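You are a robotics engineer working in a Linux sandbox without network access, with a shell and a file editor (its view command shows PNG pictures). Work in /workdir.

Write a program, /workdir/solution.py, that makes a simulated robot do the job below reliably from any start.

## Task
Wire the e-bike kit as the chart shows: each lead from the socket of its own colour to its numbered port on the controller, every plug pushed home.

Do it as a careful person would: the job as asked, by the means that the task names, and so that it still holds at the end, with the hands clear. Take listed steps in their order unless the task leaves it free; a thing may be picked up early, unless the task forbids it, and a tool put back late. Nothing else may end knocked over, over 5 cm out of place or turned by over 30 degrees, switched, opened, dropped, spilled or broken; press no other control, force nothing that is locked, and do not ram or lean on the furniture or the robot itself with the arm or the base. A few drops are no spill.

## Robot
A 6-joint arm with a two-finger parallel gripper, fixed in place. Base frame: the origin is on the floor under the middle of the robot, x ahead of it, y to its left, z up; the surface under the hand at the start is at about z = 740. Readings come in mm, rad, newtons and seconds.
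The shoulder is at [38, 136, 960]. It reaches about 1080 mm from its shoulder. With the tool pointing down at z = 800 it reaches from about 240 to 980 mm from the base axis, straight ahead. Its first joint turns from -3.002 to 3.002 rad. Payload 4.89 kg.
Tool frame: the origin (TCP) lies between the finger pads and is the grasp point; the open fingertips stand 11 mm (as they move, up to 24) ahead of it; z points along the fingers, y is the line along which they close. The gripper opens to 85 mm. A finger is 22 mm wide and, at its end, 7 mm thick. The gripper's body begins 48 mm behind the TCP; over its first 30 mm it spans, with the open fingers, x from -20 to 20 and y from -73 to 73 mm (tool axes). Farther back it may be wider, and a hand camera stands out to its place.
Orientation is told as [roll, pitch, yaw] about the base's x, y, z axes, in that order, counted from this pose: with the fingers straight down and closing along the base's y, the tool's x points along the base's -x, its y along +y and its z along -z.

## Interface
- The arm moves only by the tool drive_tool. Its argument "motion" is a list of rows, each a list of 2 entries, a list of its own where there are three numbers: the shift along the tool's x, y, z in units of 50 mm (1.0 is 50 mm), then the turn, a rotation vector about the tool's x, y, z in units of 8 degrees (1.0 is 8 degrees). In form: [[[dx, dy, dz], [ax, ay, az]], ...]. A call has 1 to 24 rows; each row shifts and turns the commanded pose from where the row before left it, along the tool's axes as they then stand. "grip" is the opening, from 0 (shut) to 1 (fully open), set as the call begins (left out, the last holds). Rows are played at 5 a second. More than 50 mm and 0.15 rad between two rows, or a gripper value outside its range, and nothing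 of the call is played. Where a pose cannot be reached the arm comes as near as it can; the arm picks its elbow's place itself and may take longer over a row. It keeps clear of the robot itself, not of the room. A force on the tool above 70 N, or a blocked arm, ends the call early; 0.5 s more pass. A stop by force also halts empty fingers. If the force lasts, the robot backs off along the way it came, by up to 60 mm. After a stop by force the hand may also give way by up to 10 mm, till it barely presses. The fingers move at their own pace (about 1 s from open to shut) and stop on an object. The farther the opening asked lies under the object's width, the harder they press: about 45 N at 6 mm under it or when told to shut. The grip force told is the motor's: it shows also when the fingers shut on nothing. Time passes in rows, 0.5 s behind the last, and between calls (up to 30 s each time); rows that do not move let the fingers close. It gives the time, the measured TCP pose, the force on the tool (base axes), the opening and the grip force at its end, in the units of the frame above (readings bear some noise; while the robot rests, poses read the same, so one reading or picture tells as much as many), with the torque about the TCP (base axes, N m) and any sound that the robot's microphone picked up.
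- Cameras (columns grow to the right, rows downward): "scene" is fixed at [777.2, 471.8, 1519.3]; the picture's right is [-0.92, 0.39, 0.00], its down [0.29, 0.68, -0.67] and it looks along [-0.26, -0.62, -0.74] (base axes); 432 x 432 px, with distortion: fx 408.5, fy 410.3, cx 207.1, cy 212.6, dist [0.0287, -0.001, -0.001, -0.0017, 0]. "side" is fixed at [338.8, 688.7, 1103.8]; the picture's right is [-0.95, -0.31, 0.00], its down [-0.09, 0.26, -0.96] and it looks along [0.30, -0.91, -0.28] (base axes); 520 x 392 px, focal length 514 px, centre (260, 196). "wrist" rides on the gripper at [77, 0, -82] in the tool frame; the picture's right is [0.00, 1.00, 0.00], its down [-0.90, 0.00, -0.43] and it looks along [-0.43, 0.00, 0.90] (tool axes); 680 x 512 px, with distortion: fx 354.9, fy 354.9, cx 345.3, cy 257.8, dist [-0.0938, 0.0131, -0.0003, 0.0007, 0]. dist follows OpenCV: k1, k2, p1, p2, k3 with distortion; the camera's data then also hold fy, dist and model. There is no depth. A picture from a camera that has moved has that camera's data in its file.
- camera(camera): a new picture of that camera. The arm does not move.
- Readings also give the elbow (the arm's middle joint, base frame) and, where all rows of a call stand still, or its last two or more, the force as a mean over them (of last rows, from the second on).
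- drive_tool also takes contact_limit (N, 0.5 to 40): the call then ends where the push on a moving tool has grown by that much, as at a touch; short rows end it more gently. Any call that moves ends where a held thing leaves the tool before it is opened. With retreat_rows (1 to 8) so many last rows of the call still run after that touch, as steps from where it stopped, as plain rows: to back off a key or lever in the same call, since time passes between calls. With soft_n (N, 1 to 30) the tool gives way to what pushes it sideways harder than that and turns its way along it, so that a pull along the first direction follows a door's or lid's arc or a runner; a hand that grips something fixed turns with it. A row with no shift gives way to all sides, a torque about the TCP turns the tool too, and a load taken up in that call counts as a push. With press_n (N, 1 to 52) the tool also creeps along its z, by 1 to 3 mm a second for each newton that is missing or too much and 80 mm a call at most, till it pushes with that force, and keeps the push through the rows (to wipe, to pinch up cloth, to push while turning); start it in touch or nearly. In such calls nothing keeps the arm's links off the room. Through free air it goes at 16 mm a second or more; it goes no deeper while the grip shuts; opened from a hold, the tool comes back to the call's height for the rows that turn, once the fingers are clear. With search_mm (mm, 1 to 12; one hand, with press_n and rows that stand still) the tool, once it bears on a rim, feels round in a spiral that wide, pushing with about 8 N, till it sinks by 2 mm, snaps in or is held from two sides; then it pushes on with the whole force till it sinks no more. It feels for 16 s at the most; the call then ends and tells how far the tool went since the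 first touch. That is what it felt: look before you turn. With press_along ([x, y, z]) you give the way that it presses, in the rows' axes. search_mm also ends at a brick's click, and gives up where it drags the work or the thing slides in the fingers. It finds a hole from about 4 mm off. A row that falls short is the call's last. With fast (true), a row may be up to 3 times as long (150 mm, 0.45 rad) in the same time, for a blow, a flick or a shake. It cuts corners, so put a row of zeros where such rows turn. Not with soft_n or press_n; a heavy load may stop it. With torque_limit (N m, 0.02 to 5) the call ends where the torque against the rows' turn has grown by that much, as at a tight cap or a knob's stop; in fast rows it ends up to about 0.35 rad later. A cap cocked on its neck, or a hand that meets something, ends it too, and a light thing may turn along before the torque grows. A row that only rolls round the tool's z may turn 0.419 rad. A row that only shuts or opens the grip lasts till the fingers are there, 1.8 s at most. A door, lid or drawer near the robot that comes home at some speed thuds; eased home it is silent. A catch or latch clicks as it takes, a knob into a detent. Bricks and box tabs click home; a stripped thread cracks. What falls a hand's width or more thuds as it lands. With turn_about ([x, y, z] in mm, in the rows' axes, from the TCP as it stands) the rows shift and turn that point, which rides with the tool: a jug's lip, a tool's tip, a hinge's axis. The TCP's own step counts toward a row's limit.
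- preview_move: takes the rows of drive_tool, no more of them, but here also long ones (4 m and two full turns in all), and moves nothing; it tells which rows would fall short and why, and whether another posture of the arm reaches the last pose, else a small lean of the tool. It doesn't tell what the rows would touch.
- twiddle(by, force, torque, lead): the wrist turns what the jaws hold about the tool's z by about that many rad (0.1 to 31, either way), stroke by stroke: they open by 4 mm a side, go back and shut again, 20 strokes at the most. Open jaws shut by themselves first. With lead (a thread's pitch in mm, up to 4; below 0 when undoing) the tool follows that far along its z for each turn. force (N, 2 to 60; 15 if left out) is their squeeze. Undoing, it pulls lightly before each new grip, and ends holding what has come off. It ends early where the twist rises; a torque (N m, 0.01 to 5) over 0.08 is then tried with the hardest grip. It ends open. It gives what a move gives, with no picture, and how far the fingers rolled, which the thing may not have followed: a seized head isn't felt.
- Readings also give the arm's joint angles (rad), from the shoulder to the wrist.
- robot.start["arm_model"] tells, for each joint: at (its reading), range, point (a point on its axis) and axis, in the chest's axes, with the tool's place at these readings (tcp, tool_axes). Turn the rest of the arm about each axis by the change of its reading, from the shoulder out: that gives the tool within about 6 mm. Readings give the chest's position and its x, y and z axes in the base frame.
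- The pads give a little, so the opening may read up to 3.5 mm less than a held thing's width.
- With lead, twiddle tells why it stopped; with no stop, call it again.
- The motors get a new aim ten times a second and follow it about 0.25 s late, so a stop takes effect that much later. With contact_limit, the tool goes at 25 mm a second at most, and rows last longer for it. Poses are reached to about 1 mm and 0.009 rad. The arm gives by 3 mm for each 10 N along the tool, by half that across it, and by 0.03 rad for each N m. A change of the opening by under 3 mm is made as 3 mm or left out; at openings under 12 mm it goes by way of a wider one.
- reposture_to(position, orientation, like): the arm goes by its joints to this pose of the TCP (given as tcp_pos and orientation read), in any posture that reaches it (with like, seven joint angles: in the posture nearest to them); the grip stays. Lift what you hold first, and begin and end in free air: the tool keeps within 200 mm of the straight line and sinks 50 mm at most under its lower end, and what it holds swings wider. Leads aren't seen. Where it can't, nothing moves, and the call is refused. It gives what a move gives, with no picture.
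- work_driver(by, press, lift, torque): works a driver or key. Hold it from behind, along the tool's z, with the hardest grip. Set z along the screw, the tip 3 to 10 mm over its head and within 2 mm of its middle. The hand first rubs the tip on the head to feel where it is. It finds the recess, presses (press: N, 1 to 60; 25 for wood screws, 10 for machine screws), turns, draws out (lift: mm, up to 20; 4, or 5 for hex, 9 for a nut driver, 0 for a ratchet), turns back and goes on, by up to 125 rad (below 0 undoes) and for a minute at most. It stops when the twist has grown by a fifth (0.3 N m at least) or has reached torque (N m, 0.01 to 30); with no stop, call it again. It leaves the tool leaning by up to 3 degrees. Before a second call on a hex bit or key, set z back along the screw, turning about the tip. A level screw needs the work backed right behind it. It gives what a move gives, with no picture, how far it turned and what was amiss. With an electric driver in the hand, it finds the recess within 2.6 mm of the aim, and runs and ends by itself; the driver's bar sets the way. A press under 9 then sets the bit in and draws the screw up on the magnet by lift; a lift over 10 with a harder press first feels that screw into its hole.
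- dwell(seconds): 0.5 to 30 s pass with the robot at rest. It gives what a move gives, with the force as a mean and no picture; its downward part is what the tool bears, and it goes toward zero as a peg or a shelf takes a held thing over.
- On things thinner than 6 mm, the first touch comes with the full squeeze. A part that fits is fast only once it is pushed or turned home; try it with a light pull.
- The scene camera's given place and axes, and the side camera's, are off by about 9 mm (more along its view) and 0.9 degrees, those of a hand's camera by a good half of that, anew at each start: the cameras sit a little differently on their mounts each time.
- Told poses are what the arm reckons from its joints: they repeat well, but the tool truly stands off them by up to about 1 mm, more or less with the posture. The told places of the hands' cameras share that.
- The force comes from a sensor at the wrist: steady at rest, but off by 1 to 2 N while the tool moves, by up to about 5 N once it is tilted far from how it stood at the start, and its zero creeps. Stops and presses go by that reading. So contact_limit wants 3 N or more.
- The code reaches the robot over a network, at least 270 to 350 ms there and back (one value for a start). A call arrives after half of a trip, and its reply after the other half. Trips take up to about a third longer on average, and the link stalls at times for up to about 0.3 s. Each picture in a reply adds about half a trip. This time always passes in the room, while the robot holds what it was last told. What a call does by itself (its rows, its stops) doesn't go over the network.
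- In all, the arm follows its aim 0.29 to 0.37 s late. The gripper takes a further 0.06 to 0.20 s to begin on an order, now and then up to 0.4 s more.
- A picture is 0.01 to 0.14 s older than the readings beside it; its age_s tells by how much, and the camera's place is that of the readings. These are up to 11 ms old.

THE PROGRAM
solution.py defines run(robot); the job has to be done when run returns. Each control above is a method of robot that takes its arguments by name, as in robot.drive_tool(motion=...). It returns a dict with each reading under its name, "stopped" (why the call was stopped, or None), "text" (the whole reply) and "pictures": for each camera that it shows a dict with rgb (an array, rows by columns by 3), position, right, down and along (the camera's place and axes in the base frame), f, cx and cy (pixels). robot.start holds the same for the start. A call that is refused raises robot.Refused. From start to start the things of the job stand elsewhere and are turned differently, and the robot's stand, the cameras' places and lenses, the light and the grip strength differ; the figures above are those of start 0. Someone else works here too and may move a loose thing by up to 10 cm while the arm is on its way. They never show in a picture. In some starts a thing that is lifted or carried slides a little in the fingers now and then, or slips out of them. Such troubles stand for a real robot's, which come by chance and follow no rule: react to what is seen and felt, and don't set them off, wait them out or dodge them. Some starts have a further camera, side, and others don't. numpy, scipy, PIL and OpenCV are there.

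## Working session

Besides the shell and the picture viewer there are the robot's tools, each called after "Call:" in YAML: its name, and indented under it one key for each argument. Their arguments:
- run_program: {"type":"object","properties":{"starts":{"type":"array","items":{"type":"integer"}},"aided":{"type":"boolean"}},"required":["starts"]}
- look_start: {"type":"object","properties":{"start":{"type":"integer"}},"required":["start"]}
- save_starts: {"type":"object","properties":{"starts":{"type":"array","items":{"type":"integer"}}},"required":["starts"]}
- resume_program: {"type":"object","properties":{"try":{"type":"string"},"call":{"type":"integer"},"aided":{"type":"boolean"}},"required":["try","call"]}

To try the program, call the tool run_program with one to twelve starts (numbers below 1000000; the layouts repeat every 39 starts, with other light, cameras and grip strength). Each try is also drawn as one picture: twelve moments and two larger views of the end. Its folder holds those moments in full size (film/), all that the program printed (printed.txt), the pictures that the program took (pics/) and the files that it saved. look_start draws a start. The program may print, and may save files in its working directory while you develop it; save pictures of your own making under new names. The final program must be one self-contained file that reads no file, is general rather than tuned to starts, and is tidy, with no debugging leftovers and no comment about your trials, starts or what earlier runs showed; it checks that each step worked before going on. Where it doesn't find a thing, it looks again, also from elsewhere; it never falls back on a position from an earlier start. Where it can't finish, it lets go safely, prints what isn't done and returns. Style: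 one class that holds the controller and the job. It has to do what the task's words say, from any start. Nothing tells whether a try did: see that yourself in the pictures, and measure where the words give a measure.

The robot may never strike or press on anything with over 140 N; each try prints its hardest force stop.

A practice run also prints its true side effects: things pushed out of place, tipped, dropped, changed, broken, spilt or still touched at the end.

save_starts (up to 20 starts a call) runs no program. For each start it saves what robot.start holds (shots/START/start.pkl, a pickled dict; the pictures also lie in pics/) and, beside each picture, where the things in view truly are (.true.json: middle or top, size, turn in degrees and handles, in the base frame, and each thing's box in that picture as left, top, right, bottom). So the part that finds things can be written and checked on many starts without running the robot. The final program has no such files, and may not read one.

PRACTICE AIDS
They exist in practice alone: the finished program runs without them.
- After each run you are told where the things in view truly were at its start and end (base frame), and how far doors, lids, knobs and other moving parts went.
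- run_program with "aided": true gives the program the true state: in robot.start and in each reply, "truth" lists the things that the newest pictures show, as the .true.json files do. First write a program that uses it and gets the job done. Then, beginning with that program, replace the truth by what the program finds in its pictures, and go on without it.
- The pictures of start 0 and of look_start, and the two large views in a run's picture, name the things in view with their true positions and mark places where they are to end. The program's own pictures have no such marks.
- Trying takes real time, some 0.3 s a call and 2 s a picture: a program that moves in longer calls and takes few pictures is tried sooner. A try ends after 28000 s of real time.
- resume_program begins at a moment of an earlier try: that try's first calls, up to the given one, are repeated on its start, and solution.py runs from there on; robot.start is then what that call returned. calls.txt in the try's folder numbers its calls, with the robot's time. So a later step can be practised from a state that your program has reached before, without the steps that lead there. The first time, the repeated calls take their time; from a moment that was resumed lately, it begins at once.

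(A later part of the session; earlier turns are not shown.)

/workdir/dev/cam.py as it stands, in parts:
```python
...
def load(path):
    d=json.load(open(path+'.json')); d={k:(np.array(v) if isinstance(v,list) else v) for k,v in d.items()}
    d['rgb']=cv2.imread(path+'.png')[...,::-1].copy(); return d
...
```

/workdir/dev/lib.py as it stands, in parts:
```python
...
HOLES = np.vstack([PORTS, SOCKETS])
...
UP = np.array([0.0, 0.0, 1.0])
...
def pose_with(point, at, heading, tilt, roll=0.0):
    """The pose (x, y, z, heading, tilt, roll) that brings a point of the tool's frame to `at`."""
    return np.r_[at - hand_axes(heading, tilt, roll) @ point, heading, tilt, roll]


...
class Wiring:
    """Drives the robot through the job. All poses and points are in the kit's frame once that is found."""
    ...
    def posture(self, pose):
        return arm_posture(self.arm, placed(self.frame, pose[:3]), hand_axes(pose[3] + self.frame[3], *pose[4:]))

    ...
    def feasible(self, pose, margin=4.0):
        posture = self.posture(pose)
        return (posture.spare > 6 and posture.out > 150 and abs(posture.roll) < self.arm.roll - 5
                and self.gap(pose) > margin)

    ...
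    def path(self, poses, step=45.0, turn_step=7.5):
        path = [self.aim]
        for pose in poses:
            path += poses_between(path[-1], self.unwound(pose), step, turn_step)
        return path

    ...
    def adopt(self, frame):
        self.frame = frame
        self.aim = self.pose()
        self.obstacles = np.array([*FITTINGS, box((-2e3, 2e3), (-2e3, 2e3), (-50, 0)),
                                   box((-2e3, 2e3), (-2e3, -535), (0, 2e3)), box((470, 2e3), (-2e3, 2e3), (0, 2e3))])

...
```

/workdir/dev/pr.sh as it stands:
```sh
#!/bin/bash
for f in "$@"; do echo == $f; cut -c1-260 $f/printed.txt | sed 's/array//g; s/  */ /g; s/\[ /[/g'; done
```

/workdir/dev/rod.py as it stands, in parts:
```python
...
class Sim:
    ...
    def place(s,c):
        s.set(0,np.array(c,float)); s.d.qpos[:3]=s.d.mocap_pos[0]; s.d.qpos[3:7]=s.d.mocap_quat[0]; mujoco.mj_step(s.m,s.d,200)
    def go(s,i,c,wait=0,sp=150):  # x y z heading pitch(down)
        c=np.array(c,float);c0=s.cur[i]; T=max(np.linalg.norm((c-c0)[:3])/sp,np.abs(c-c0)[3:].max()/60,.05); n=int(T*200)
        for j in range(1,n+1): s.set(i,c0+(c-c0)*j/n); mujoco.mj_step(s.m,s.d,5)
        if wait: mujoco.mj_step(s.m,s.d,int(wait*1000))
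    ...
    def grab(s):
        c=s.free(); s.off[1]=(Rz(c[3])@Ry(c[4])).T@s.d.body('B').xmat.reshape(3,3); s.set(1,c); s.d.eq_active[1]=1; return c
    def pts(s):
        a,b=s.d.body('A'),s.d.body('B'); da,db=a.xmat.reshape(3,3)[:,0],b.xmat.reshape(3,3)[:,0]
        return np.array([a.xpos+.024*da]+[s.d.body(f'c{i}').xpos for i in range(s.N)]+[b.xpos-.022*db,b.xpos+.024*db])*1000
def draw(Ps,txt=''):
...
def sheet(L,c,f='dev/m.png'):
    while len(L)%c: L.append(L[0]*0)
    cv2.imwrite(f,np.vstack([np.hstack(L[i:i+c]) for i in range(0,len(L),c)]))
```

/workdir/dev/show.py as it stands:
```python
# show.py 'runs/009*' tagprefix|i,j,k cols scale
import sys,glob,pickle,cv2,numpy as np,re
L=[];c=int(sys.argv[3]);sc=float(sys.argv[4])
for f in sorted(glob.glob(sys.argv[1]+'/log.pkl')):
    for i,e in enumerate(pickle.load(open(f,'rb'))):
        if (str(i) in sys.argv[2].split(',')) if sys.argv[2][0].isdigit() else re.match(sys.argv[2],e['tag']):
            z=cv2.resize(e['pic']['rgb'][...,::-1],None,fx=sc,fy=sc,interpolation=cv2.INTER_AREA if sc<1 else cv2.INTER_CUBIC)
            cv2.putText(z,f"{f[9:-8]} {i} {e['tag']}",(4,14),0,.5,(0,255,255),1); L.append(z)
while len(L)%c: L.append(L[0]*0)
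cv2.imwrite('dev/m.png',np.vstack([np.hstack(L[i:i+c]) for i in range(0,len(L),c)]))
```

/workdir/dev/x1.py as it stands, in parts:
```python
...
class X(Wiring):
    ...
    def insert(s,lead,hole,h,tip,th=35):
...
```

Call:
run_program:
  starts: [0,2,13,22]
  aided: true

```text
start 0: the program ran to its end; ended at 1114 s after 598 calls; force stops 0; side effects: none; picture: runs/010_start0/film.png
truly, at the start (base frame, mm): red lead middle [392.0, -414.0, 743.0]; red plug middle [387.0, -317.0, 746.0], turned -8.0 degrees; red plug middle [426.0, -323.0, 746.0], turned -8.0 degrees; green lead middle [617.0, 155.0, 743.0]; green plug middle [589.0, 62.0, 746.0], turned -4.0 degrees; green plug middle [629.0, 59.0, 746.0], turned -4.0 degrees; purple lead middle [681.0, -532.0, 743.0]; purple plug middle [669.0, -436.0, 746.0], turned -4.0 degrees; purple plug middle [708.0, -439.0, 746.0], turned -4.0 degrees; blue lead middle [425.0, 48.0, 743.0]; blue plug middle [408.0, -47.0, 746.0], turned 2.0 degrees; blue plug middle [448.0, -46.0, 746.0], turned 2.0 degrees; white lead middle [771.0, 188.0, 743.0]; white plug middle [749.0, 93.0, 746.0], turned -1.0 degrees; white plug middle [789.0, 92.0, 746.0], turned -1.0 degrees; yellow lead middle [671.0, 217.0, 743.0]
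truly, at the end (base frame, mm): red lead middle [569.0, -59.0, 839.0]; red plug middle [537.0, -147.0, 801.0], turned 91.0 degrees; red plug middle [642.0, -25.0, 788.0], turned 98.0 degrees; green lead middle [583.0, -43.0, 813.0]; green plug middle [642.0, -77.0, 788.0], turned -102.0 degrees; green plug middle [537.0, -84.0, 800.0], turned -90.0 degrees; purple lead middle [572.0, -139.0, 847.0]; purple plug middle [537.0, -212.0, 800.0], turned 91.0 degrees; purple plug middle [642.0, -128.0, 788.0], turned 100.0 degrees; blue lead middle [607.0, -122.0, 843.0]; blue plug middle [642.0, -181.0, 788.0], turned -99.0 degrees; blue plug middle [537.0, -116.0, 801.0], turned -89.0 degrees; white lead middle [580.0, -218.0, 856.0]; white plug middle [642.0, -232.0, 788.0], turned -91.0 degrees; white plug middle [537.0, -276.0, 800.0], turned -89.0 degrees; yellow lead middle [607.0, -215.0, 840.0]

start 2: the program ran to its end; ended at 1363 s after 749 calls; force stops 0; side effects: none; picture: runs/010_start2/film.png
truly, at the start (base frame, mm): red lead middle [632.0, -515.0, 743.0]; red plug middle [607.0, -420.0, 746.0], turned 8.0 degrees; red plug middle [638.0, -422.0, 746.0], turned 9.0 degrees; green lead middle [688.0, 248.0, 743.0]; green plug middle [674.0, 151.0, 746.0], turned 4.0 degrees; green plug middle [714.0, 154.0, 746.0], turned 4.0 degrees; purple lead middle [791.0, -494.0, 743.0]; purple plug middle [761.0, -401.0, 746.0], turned 7.0 degrees; purple plug middle [801.0, -397.0, 746.0], turned 7.0 degrees; blue lead middle [557.0, 251.0, 743.0]; blue plug middle [536.0, 156.0, 746.0], turned 0.0 degrees; blue plug middle [576.0, 156.0, 746.0], turned 0.0 degrees; white lead middle [877.0, 216.0, 743.0]; white plug middle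 [858.0, 121.0, 746.0], turned 1.0 degrees; white plug middle [898.0, 121.0, 746.0], turned 1.0 degrees; yellow lead middle [793.0, 230.0, 743.0]
truly, at the end (base frame, mm): red lead middle [674.0, -7.0, 839.0]; red plug middle [637.0, -98.0, 800.0], turned 90.0 degrees; red plug middle [742.0, 26.0, 788.0], turned 98.0 degrees; green lead middle [682.0, 11.0, 814.0]; green plug middle [742.0, -26.0, 788.0], turned -104.0 degrees; green plug middle [637.0, -33.0, 800.0], turned -89.0 degrees; purple lead middle [671.0, -89.0, 849.0]; purple plug middle [637.0, -162.0, 800.0], turned 91.0 degrees; purple plug middle [742.0, -77.0, 788.0], turned 101.0 degrees; blue lead middle [705.0, -70.0, 839.0]; blue plug middle [742.0, -130.0, 788.0], turned -100.0 degrees; blue plug middle [637.0, -66.0, 800.0], turned -86.0 degrees; white lead middle [680.0, -166.0, 853.0]; white plug middle [742.0, -181.0, 788.0], turned -107.0 degrees; white plug middle [637.0, -226.0, 800.0], turned -90.0 degrees; yellow lead middle [709.0, -162.0, 837.0]

start 13: the program ran to its end; ended at 2194 s after 1169 calls; force stops 0; side effects: none; picture: runs/010_start13/film.png
truly, at the start (base frame, mm): red lead middle [704.0, -464.0, 743.0]; red plug middle [650.0, -383.0, 746.0], turned 22.0 degrees; red plug middle [687.0, -368.0, 746.0], turned 22.0 degrees; green lead middle [802.0, 201.0, 743.0]; green plug middle [781.0, 106.0, 746.0], turned -1.0 degrees; green plug middle [820.0, 105.0, 746.0], turned 0.0 degrees; purple lead middle [827.0, -559.0, 743.0]; purple plug middle [809.0, -464.0, 746.0], turned 5.0 degrees; purple plug middle [849.0, -465.0, 746.0], turned 3.0 degrees; blue lead middle [592.0, 118.0, 743.0]; blue plug middle [576.0, 22.0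, 746.0], turned 3.0 degrees; blue plug middle [616.0, 24.0, 746.0], turned 3.0 degrees; white lead middle [988.0, 236.0, 743.0]; white plug middle [948.0, 147.0, 746.0], turned -12.0 degrees; white plug middle [987.0, 138.0, 746.0], turned -12.0 degrees; yellow lead middle [881.0, 227.0, 743.0]
truly, at the end (base frame, mm): red lead middle [781.0, -8.0, 825.0]; red plug middle [737.0, -98.0, 800.0], turned 90.0 degrees; red plug middle [842.0, 26.0, 788.0], turned 81.0 degrees; green lead middle [789.0, -2.0, 800.0]; green plug middle [842.0, -26.0, 788.0], turned 160.0 degrees; green plug middle [737.0, -34.0, 800.0], turned -90.0 degrees; purple lead middle [712.0, -92.0, 815.0]; purple plug middle [628.0, -140.0, 756.0], turned 131.0 degrees; purple plug middle [737.0, -162.0, 800.0], turned 90.0 degrees; blue lead middle [714.0, 16.0, 812.0]; blue plug middle [599.0, 18.0, 750.0], turned 126.0 degrees; blue plug middle [737.0, -66.0, 800.0], turned -90.0 degrees; white lead middle [703.0, -143.0, 827.0]; white plug middle [594.0, -143.0, 753.0], turned 159.0 degrees; white plug middle [737.0, -226.0, 800.0], turned -90.0 degrees; yellow lead middle [639.0, -70.0, 743.0]

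start 22: the program ran to its end; ended at 1520 s after 794 calls; force stops 0; side effects: none; picture: runs/010_start22/film.png
truly, at the start (base frame, mm): red lead middle [451.0, -525.0, 743.0]; red plug middle [466.0, -428.0, 746.0], turned -21.0 degrees; red plug middle [504.0, -443.0, 746.0], turned -21.0 degrees; green lead middle [653.0, 147.0, 743.0]; green plug middle [631.0, 52.0, 746.0], turned -1.0 degrees; green plug middle [671.0, 51.0, 746.0], turned -1.0 degrees; purple lead middle [792.0, -537.0, 743.0]; purple plug middle [790.0, -440.0, 746.0], turned -10.0 degrees; purple plug middle [829.0, -447.0, 746.0], turned -10.0 degrees; blue lead middle [521.0, 150.0, 743.0]; blue plug middle [548.0, 56.0, 746.0], turned 29.0 degrees; blue plug middle [583.0, 75.0, 746.0], turned 29.0 degrees; white lead middle [898.0, 163.0, 743.0]; white plug middle [823.0, 100.0, 746.0], turned -37.0 degrees; white plug middle [855.0, 76.0, 746.0], turned -37.0 degrees; yellow lead middle [730.0, 227.0, 743.0]
truly, at the end (base frame, mm): red lead middle [624.0, -58.0, 837.0]; red plug middle [587.0, -148.0, 800.0], turned 90.0 degrees; red plug middle [692.0, -24.0, 788.0], turned 86.0 degrees; green lead middle [631.0, -41.0, 812.0]; green plug middle [692.0, -76.0, 788.0], turned -104.0 degrees; green plug middle [587.0, -84.0, 800.0], turned -89.0 degrees; purple lead middle [621.0, -139.0, 847.0]; purple plug middle [587.0, -212.0, 800.0], turned 90.0 degrees; purple plug middle [692.0, -128.0, 788.0], turned 95.0 degrees; blue lead middle [659.0, -119.0, 824.0]; blue plug middle [692.0, -180.0, 789.0], turned -146.0 degrees; blue plug middle [587.0, -116.0, 800.0], turned -90.0 degrees; white lead middle [634.0, -217.0, 836.0]; white plug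 middle [587.0, -276.0, 800.0], turned -89.0 degrees; white plug middle [692.0, -231.0, 788.0], turned 29.0 degrees; yellow lead middle [654.0, -204.0, 807.0]
```

```bash
cd /workdir; dev/pr.sh runs/010_start0 | head -42; for s in 0 2 13 22; do echo == $s; grep -E '^lead|^could|END' runs/010_start$s/printed.txt | cut -c1-120 | uniq -c; done
```

```text
== runs/010_start0
[38 p7] [537.2 -180.8 740.1 0.2] [-2. 3.1 5.6] [2 0 4 1 6 3 5]
[52 p10] green [92.3 239.7 5.5] h-95 p0 s0.96 [8. 8.] [52.3 243.2 5.5] h-95 p0 s0.94 [8. 8.] [([52.6, 242.6, 5.9], 90), ([92.6, 239.5, 5.9], 90)]
[52 p10] take [93.8 255.6 22.5 -95.4 55. 0. ] 19.0
[67 p10] held [8.7 0. 41.9] 35.2 11.8
[88 p11] over 0 270.0 [([-135.4, 237.2, 10.9], 68), ([2.1, 99.7, 89.9], 1)]
[96 p11] probe 0 [1.4 3.3 2.9 5.8 4.1 9. ]
[104 p11] push 10 [5. 11.2 8.1 8.8 9.6 10.4 9.7 16.7 9.8 23.1]
[106 p11] ease [9.6 4.5] [([-134.4, 237.2, 9.9], 74), ([0.1, 96.8, 59.9], 0)]
[118 p13] green [-134.4 236.7 9. ] h166 p14 s0.98 [inf inf] [([-134.4, 237.2, 9.9], 74), ([0.1, 96.8, 59.9], 0)]
[118 p13] take [-122.6 233.8 26. 166.3 40.8 0. ] 19.0
[132 p13] held [10.2 0. 43.1] 34.6 11.8
[152 p14] over 8 300.0 [([105.2, 105.4, 77.9], 1), ([0.1, 96.8, 59.9], 0)]
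[162 p14] probe 0 [1.4 3. 2.7 4.6 3.2 6.8 4.9 9.1]
[170 p14] push 14 [5.5 12.3 6.2 14.7 10.1 11.1 10.1 16.5 10.2 21.5]
[172 p14] ease [10. 0.5] [([105.2, 104.4, 47.9], 2), ([0.1, 96.8, 59.9], 0)]
[190 p17] blue [-89.4 135.5 5.5] h-89 p0 s1.00 [8. 8.] [-129.5 139. 5.5] h-89 p0 s0.99 [8. 8.] [([-129.7, 138.2, 5.9], 90), ([-88.7, 135.0, 5.9], 90)]
[190 p17] take [-89.7 151.4 22.5 -88.7 55. 0. ] 19.0
[205 p17] held [8.5 0. 42.2] 34.7 11.8
[225 p18] over 1 270.0 [([-144.6, 175.2, 10.9], 66), ([1.0, 66.7, 89.9], 5)]
[233 p18] probe 0 [0.8 1.8 2.7 5.2 3.1 8.5]
[239 p18] probe 2.5 [0.2 3.7 0.3 9.1]
[248 p18] probe -2.5 [1.1 0.2 1.6 4.1 2.7 6.2 4.1 8.2]
[256 p18] push 14 [4.9 12.1 5.6 16.5 9.2 9.7 9.3 15.3 9.5 21.5]
[258 p18] ease [9.1 -3.1] [([-142.6, 176.2, 8.9], 77), ([0.0, 66.8, 60.9], 5)]
[270 p20] blue [-142.4 175.4 8.8] h-180 p13 s0.99 [8. 8.] [([-142.6, 176.2, 8.9], 76), ([0.0, 65.8, 60.9], 4)]
[270 p20] take [-129.9 175.5 25.5 -179.9 42.2 0. ] 19.0
[283 p20] held [11.8 0. 41.4] 34.5 11.8
[303 p21] over 10 305.0 [([107.8, 4.4, 77.9], 1), ([0.0, 65.8, 60.9], 3)]
[313 p21] probe 0 [0.8 2.4 2.3 3.6 3.1 6.7 4.6 8.8]
[320 p21] push 14 [5.2 12.5 6.1 15.5 10.2 9.3 10.3 14.2 10.3 19.5]
[323 p21] ease [10.1 -2.7] [([104.8, 0.4, 47.9], 0), ([0.0, 65.8, 60.9], 2)]
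[354 p26] red [-111.2 -142.9 5.5] h81 p0 s1.00 [8. 8.] [-150.8 -136.7 5.5] h81 p0 s1.00 [8. 8.] [([-150.6, -135.8, 5.9], 90), ([-111.6, -141.9, 5.9], 90)]
[354 p26] take [-153.2 -152.5 22.5 81.2 55. 0. ] 19.0
[368 p26] held [8.8 0. 42.7] 34.9 11.8
[392 p27] over 2 270.0 [([1.9, 34.7, 89.9], 5), ([-150.7, 150.2, 8.9], 74)]
[400 p27] probe 0 [0.1 4.7 1.9 5.3 2.3 8.3]
[406 p27] probe 2.5 [-0.5 4.3 -0.4 9.3]
[415 p27] probe -2.5 [0.5 1.7 1.4 3.8 2.1 6.4 3.5 8.5]
[423 p27] push 14 [4.5 12.7 4.9 15.8 8.7 11.4 8.8 17.2 9. 20.8]
[425 p27] ease [8.6 -2.8] [([-0.1, 33.8, 60.9], 4), ([-150.7, 147.2, 9.9], 72)]
[437 p29] red [-150.4 147.2 9.9] h178 p17 s1.00 [8. 8.] [([-0.1, 33.8, 60.9], 4), ([-150.7, 147.2, 9.9], 72)]
== 0
      1 [1114 p64] END 14
== 2
      1 lead for port 2: the plug did not go in
      7 lead for port 6: no way leads to the hole
      1 [1363 p80] END 13
== 13
      2 lead for port 1: no way leads to the hole
      1 lead for port 1: the arm fell short of its aim
      1 lead for port 1: no way leads to the hole
      8 lead for port 2: no way leads to the hole
      2 lead for port 5: no way leads to the hole
      8 lead for port 6: no way leads to the hole
      6 lead for port 7: no way leads to the hole
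      1 [2194 p146] END 8
== 22
      1 lead for port 2: the plug did not go in
      1 [1519 p87] END 14
```

```bash
cd /workdir && python3 dev/show.py 'runs/010*' 'done (0|4)' 4 0.7
```

```text
(no output)
```

View /workdir/dev/m.png

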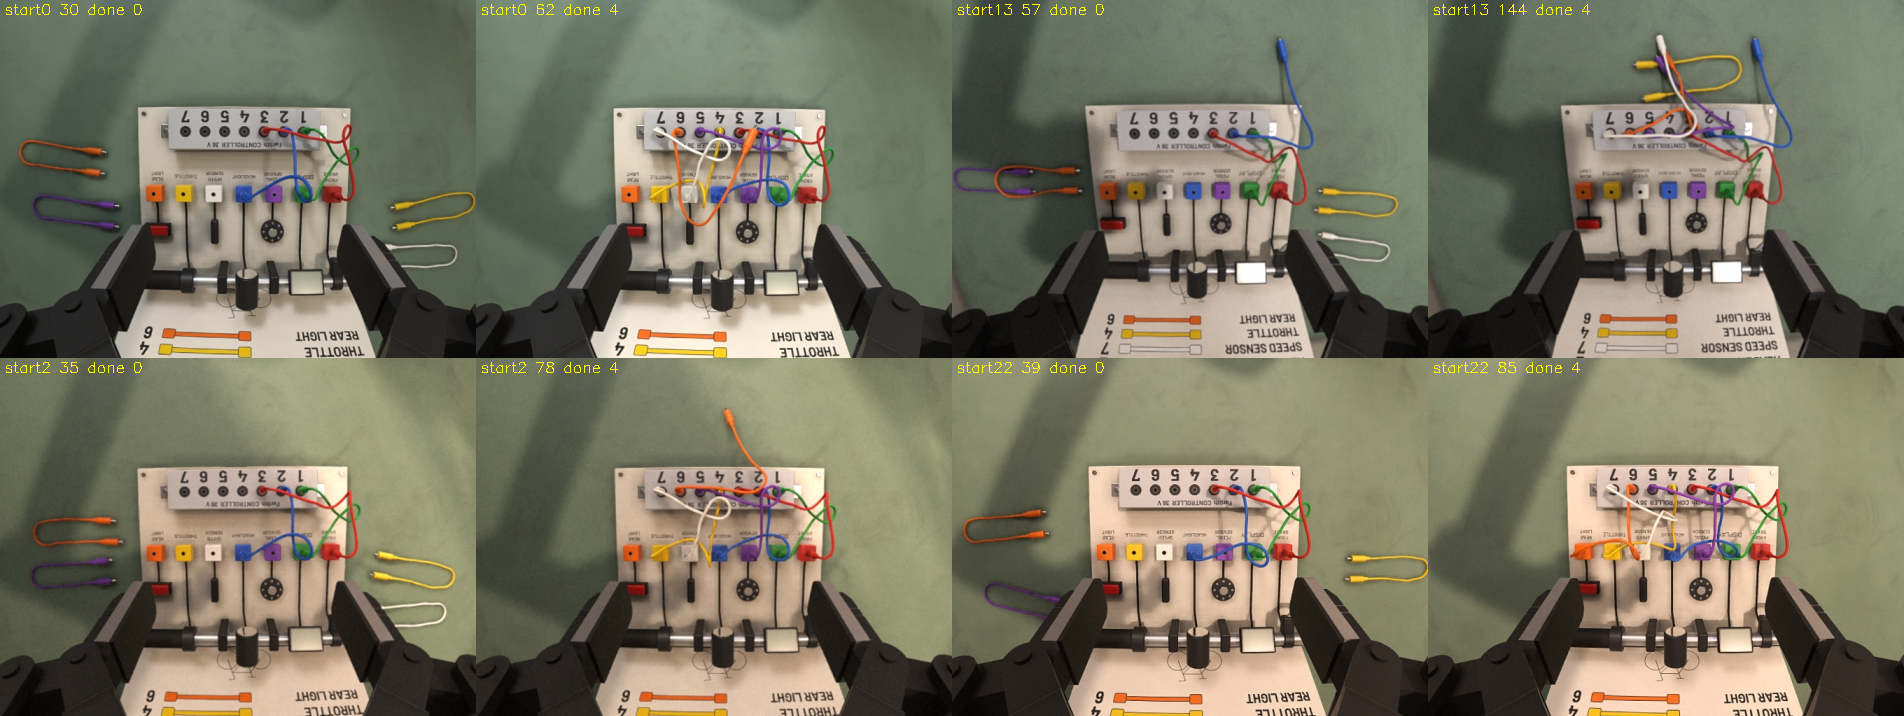

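```bash
cd /workdir && dev/pr.sh runs/010_start0 | grep -n -A22 'orange' | head -48 | cut -c1-200; dev/pr.sh runs/010_start13 | grep -A3 'yellow' | head -16; dev/pr.sh runs/010_start13 | grep over
```

```text
81:[807 p49] orange [69.1 -282.4 5.5] h84 p0 s1.00 [8. 8.] [29.6 -277.7 5.5] h83 p0 s0.99 [8. 8.] []
82-[807 p49] take [29.2 -280.7 23.5 83.3 0. 0. ] 19.0
83-[821 p49] held [27. 0. 18.1] 90.2 11.0
84-[821 p49] lay
85:[847 p51] orange [-128.4 -36.3 5.5] h-92 p0 s0.98 [8. 8.] [-193.4 -29. 5.5] h-102 p0 s0.98 [8. 8.] []
86-[847 p51] take [-127.8 -20.4 22.5 -92.2 55. 0. ] 19.0
87-[860 p51] held [8.9 0. 42.6] 35.0 11.8
88-[870 p52] over 5 270.0 []
89-[880 p52] probe 0 [1.1 2.3 2.4 4.9 3.9 6.5 4.4 9.8]
90-[886 p52] probe 2.5 [1. 1.2 1.1 9.1]
91-[895 p52] probe -2.5 [1. 1.4 1. 5.6 2.6 5.4 3.9 7.7]
92-[903 p52] push 14 [4.8 12. 5.6 15.1 9.8 9.1 10. 14.3 10. 20.2]
93-[905 p52] ease [9.8 -0.4] []
94:[917 p54] orange [-143.4 64.3 10.6] h170 p22 s1.00 [8. 8.] []
95-[917 p54] take [-133.9 62.7 29.1 170. 32.7 0. ] 19.0
96-[931 p54] held [12.2 0. 40. ] 34.9 11.8
97-[942 p55] over 13 300.0 []
98-[952 p55] probe 0 [1.6 1.3 2.2 3.5 3.4 6.5 4.2 7.4]
99-[960 p55] push 14 [5. 11.2 5.8 14.3 9.9 9.8 10. 13.5 10. 19. ]
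100-[962 p55] ease [9.9 0.7] []
101-[980 p58] white [252.2 272. 5.5] h-92 p0 s0.92 [8. 8.] [212.5 273.2 5.5] h-91 p0 s0.87 [8. 8.] [([212.7, 273.1, 5.9], 90), ([252.7, 271.9, 5.9], 90)]
102-[980 p58] take [252.7 287.9 22.5 -92. 55. 0. ] 19.0
103-[994 p58] held [9.3 0. 43.1] 35.0 11.8
104-[1018 p59] over 6 270.0 [([-139.2, 6.2, 11.9], 65), ([3.5, -93.3, 88.9], 3)]
105-[1026 p59] probe 0 [0.9 1.7 2.5 4.2 3.2 7.6]
106-[1035 p59] push 12 [4.7 9.3 5.6 13.2 9. 9.5 9.9 9.7 10. 15. 10.1 20.8]
107-[1037 p59] ease [9.9 1.1] [([-140.2, 6.2, 11.9], 65), ([-0.5, -95.2, 59.9], 1)]
108-[1049 p61] white [-139.8 5.6 12.3] h-176 p26 s0.97 [8. 8.] [([-140.2, 6.2, 11.9], 65), ([-0.5, -95.2, 59.9], 1)]
109-[1049 p61] take [-131.3 6.3 31.4 -175.9 29.3 0. ] 19.0
110-[1062 p61] held [12.2 0. 40.1] 35.1 12.5
111-[1082 p62] over 11 285.0 [([106.7, -48.6, 77.9], 1), ([-0.5, -95.2, 59.9], 1)]
112-[1090 p62] probe 0 [1.2 1. 2.2 4.6 3.2 7.4]
113-[1099 p62] push 14 [4.2 8.1 5.4 12.6 5.9 16.3 10. 10.7 10.1 16.6 10.2 22.2]
114-[1101 p62] ease [10. -0.5] [([104.7, -51.6, 47.9], 1), ([-0.5, -95.2, 59.9], 1)]
115-[1114 p64] END 14
116- 
[876 p60] yellow [114.4 265.6 5.5] h-95 p0 s0.98 [8. 8.] [154. 262. 5.5] h-96 p0 s0.97 [8. 8.] []
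[876 p60] take [114.7 268.6 23.5 -95.4 0. 0. ] 19.0
[890 p60] held [26.9 0. 18.3] 89.9 11.2
[890 p60] lay
[914 p62] yellow [-130.8 -35.9 5.5] h-88 p0 s0.98 [8. 8.] [-58.6 -26.7 5.5] h-77 p0 s0.94 [8. 8.] []
[914 p62] take [-130.9 -32.9 23.5 -88.3 0. 0. ] 19.0
[928 p62] held [27.1 0. 18.1] 90.2 11.2
[928 p62] lay
[943 p64] yellow [-130.9 -36.2 5.5] h-88 p0 s0.97 [8. 8.] [-58.5 -27.2 5.5] h-77 p0 s0.96 [8. 8.] []
[943 p64] take [-131. -33.2 23.5 -87.9 0. 0. ] 19.0
[956 p64] held [27.3 0. 18.1] 90.3 11.2
[956 p64] lay
[971 p66] yellow [-130.5 -37.2 5.5] h-88 p0 s0.98 [8. 8.] [-58.6 -27.1 5.5] h-77 p0 s0.96 [8. 8.] []
[971 p66] take [-130.6 -34.2 23.5 -88.4 0. 0. ] 19.0
[985 p66] held [27.2 0. 18.1] 90.2 11.2
[985 p66] lay
[90 p11] over 0 270.0 [([-163.8, 210.6, 12.1], 65), ([2.5, 98.9, 89.1], 5)]
[315 p26] over 8 295.0 [([107.5, 106.1, 79.1], 0), ([0.5, 95.9, 60.1], 1)]
[388 p30] over 1 270.0 [([-147.7, 165.6, 12.1], 65), ([2.5, 67.9, 89.1], 1)]
[772 p54] over 2 270.0 [([1.6, 35.9, 90.1], 1), ([-161.6, 149.6, 13.1], 60)]
[837 p57] over 7 285.0 [([0.6, 31.9, 60.1], 1), ([107.3, 156.1, 79.1], 0)]
[1358 p94] over 4 270.0 [([-128.5, 91.6, 12.1], 67), ([2.7, -27.1, 89.1], 1)]
[1553 p106] over 5 270.0 []
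[1967 p132] over 6 270.0 [([-157.4, 16.6, 12.1], 63), ([0.9, -93.1, 89.1], 0)]
```

```bash
cd /workdir && python3 dev/show.py 'runs/010_start0' '54,55,58,61' 2 1.2
```

```text
(no output)
```

View /workdir/dev/m.png

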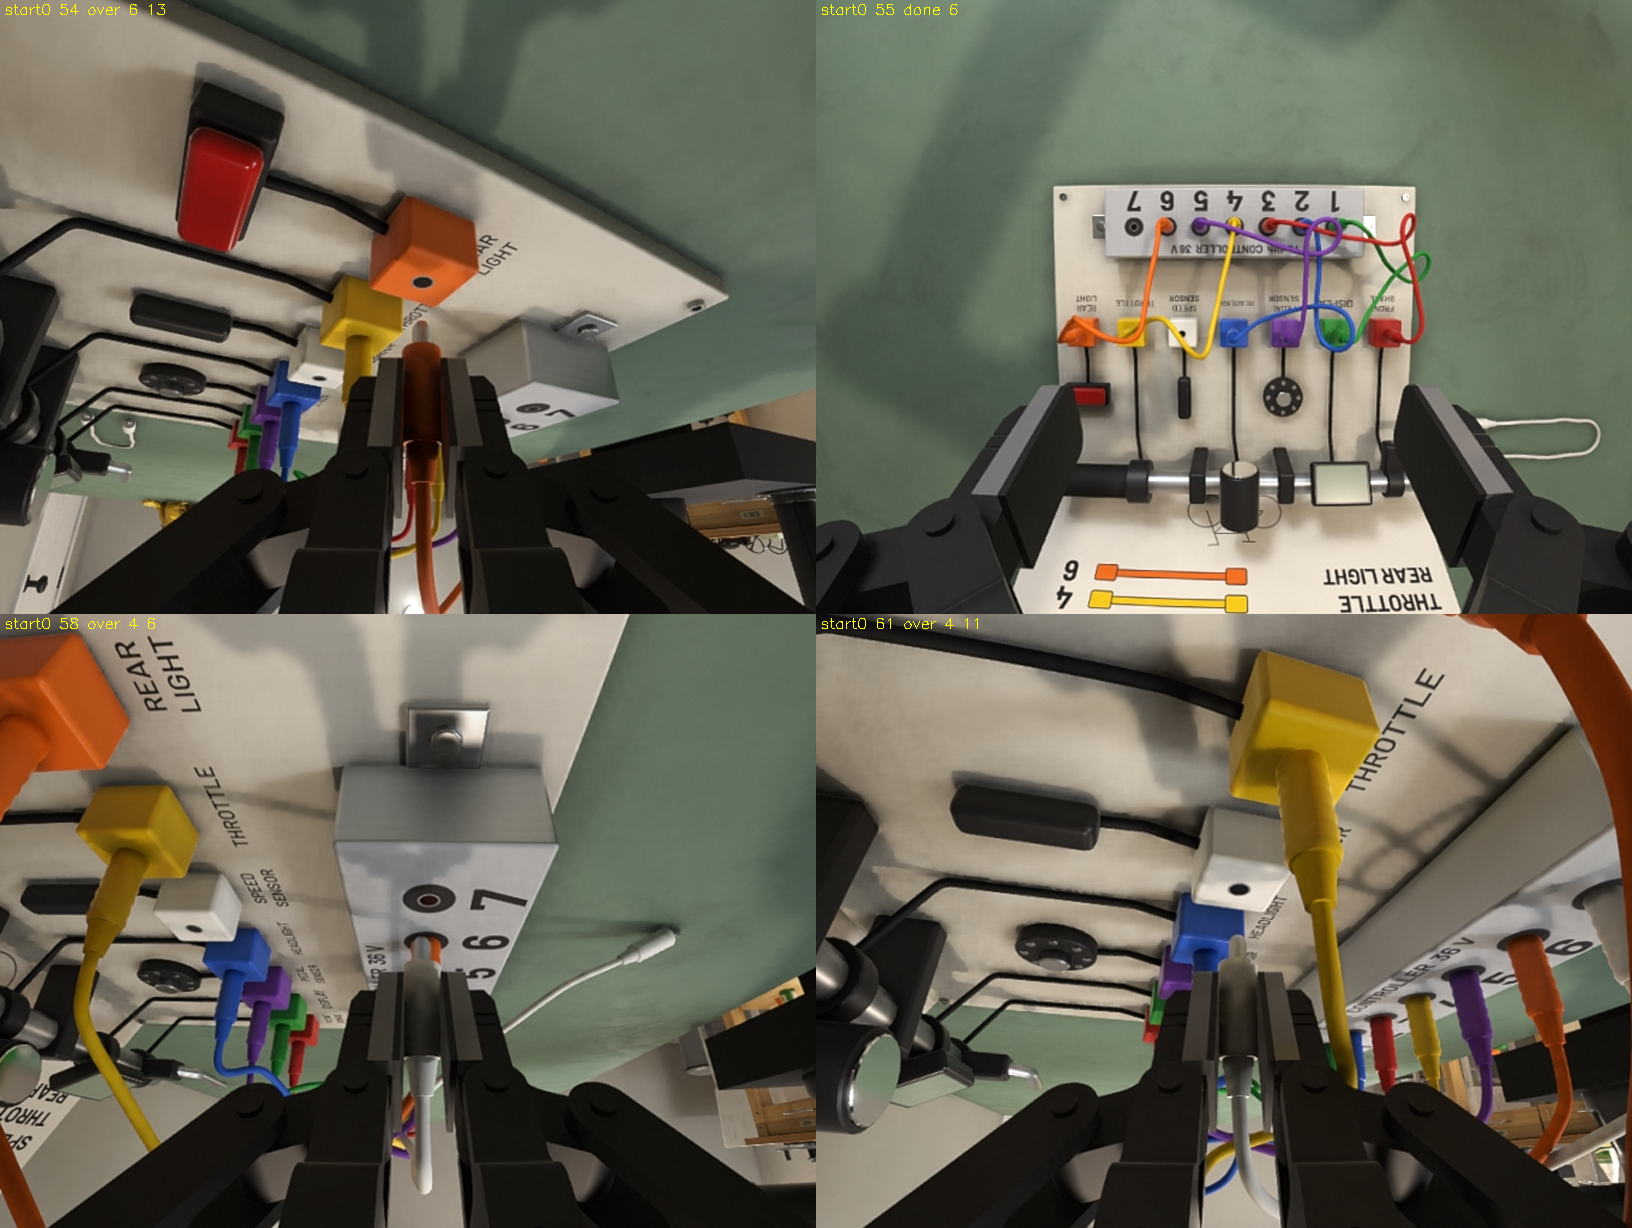

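```bash
cd /workdir && cat > dev/t_head.py <<'E'
import sys,time; sys.path.insert(0,'dev')
from lib import *
import pickle
st=pickle.load(open('shots/0/start.pkl','rb')); w=Wiring(SimpleNamespace(start=st))
def rng(h):
    o=[];
    for x in h:
        if o and x==o[-1][1]+5: o[-1][1]=x
        else: o.append([x,x])
    return ' '.join(f'{a}-{b}' for a,b in o)
for fr in ([537,-180],[537,-80],[637,-230],[737,-130],[787,-80],[787,-30]):
    w.adopt(np.r_[fr,740,0.]); print(fr)
    for hole in (0,6,7,9,11,13):
        print('  ',hole,rng([h for h in range(0,360,5) if w.feasible(pose_with([11,0,41],HOLES[hole]-10*UP,h,-35))and w.posture(pose_with([11,0,41],HOLES[hole]+70*UP,h,-35)).spare>6]),end=';')
    print()
E
python3 dev/t_head.py
cat > dev/rod3.py <<'E'
import sys,time,copy; sys.path.insert(0,'dev')
from rod import *
from multiprocessing import Pool
np.set_printoptions(precision=0,suppress=True,linewidth=200)
SY=[104,0,156,-104,52,-156,-52]
def job(a):
    kt,side,h1,ly,H2=a; A=[];Bs={h:[] for h in H2};fs=[]
    for i in (1,2,4,6):
        py=96-32*i; L=np.array([-190,py+ly]); P=np.array([0,py])
        s=Sim(.009,.007,side,kt=kt,fl=.05); s.place([-300,py,6,h1,0]); s.go(0,[*L,315,h1,45],.5)
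        s.go(0,[*L,255,h1,35]); s.go(0,[*(L+P)/2,155,h1,50]); s.go(0,[0,py,115,h1,90]); s.go(0,[0,py,61,h1,90],.5); A.append(s.pts())
        c=s.grab(); fs.append(c-[0,py,0,0,0]); d0=copy.copy(s.d)
        if c[3]<0: c[3]+=360
        for h in Bs:
            s.d=copy.copy(d0); s.cur[1]=c
            s.go(1,c+[0,0,50,0,0]); s.go(1,[c[0]/2,py,225,c[3],15]); s.go(1,[40,(SY[i]+py)/2,240,h,30]); s.go(1,[105,SY[i],178,h,90]); s.go(1,[105,SY[i],49,h,90],1); Bs[h].append(s.pts())
    print(a[:4],*fs,flush=True)
    return [draw(A,str(a[:4]))]+[draw(Bs[h],f'h2={h}') for h in Bs]
jobs=eval(sys.argv[1])
with Pool(2) as p: L=sum(p.map(job,jobs),[])
sheet([cv2.resize(i,None,fx=.72,fy=.72,interpolation=cv2.INTER_AREA) for i in L],8)
E
time python3 dev/rod3.py "[(kt,s,h,ly,(300,90,45)) for s,h,ly in [(-1,270,60),(1,225,0),(1,270,60)] for kt in (1,.4)]"
```

```text
[537, -180]
   0 0-315 355-355;   6 0-300 335-355;   7 50-305;   9 70-305;   11 60-305;   13 55-300;
[537, -80]
   0 5-325;   6 0-305 345-355;   7 50-305;   9 70-305;   11 60-305;   13 55-310;
[637, -230]
   0 0-315 350-355;   6 0-300 335-355;   7 50-305;   9 70-305;   11 60-305;   13 55-280;
[737, -130]
   0 5-330;   6 0-315 350-355;   7 50-305;   9 70-300;   11 60-285;   13 55-265;
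[787, -80]
   0 10-335;   6 15-310;   7 75-290;   9 70-285;   11 65-275;   13 65-260;
[787, -30]
   0 15-335;   6 10-325;   7 80-295;   9 70-290;   11 65-280;   13 65-270;
(0.4, -1, 270, 60) [-146.  115.   11.  172.   23.] [-146.  115.   11.  172.   23.] [-146.  115.   11.  172.   23.] [-146.  115.   11.  172.   23.]
(1, -1, 270, 60) [-147.  112.   10.  174.   21.] [-147.  112.   10.  174.   21.] [-147.  112.   10.  174.   21.] [-147.  112.   10.  174.   21.]
(1, 1, 225, 0) [ -91.   42.   14. -175.   35.] [ -91.   42.   14. -175.   35.] [ -91.   42.   14. -175.   35.] [ -91.   42.   14. -175.   35.]
(0.4, 1, 225, 0) [ -75.   55.    8. -171.   12.] [ -97.   52.   13. -172.   29.] [ -97.   52.   13. -172.   29.] [ -97.   52.   13. -172.   29.]
(1, 1, 270, 60) [-94. 109.   8. 167.  16.] [-94. 109.   8. 167.  16.] [-96. 110.  11. 170.  25.] [-96. 110.  11. 170.  25.]
(0.4, 1, 270, 60) [-119.  121.    8.  168.   16.] [-119.  121.    8.  168.   16.] [-119.  121.    8.  168.   16.] [-119.  121.    8.  168.   16.]
real	2m23.891s
user	4m42.988s
sys	0m0.139s
```

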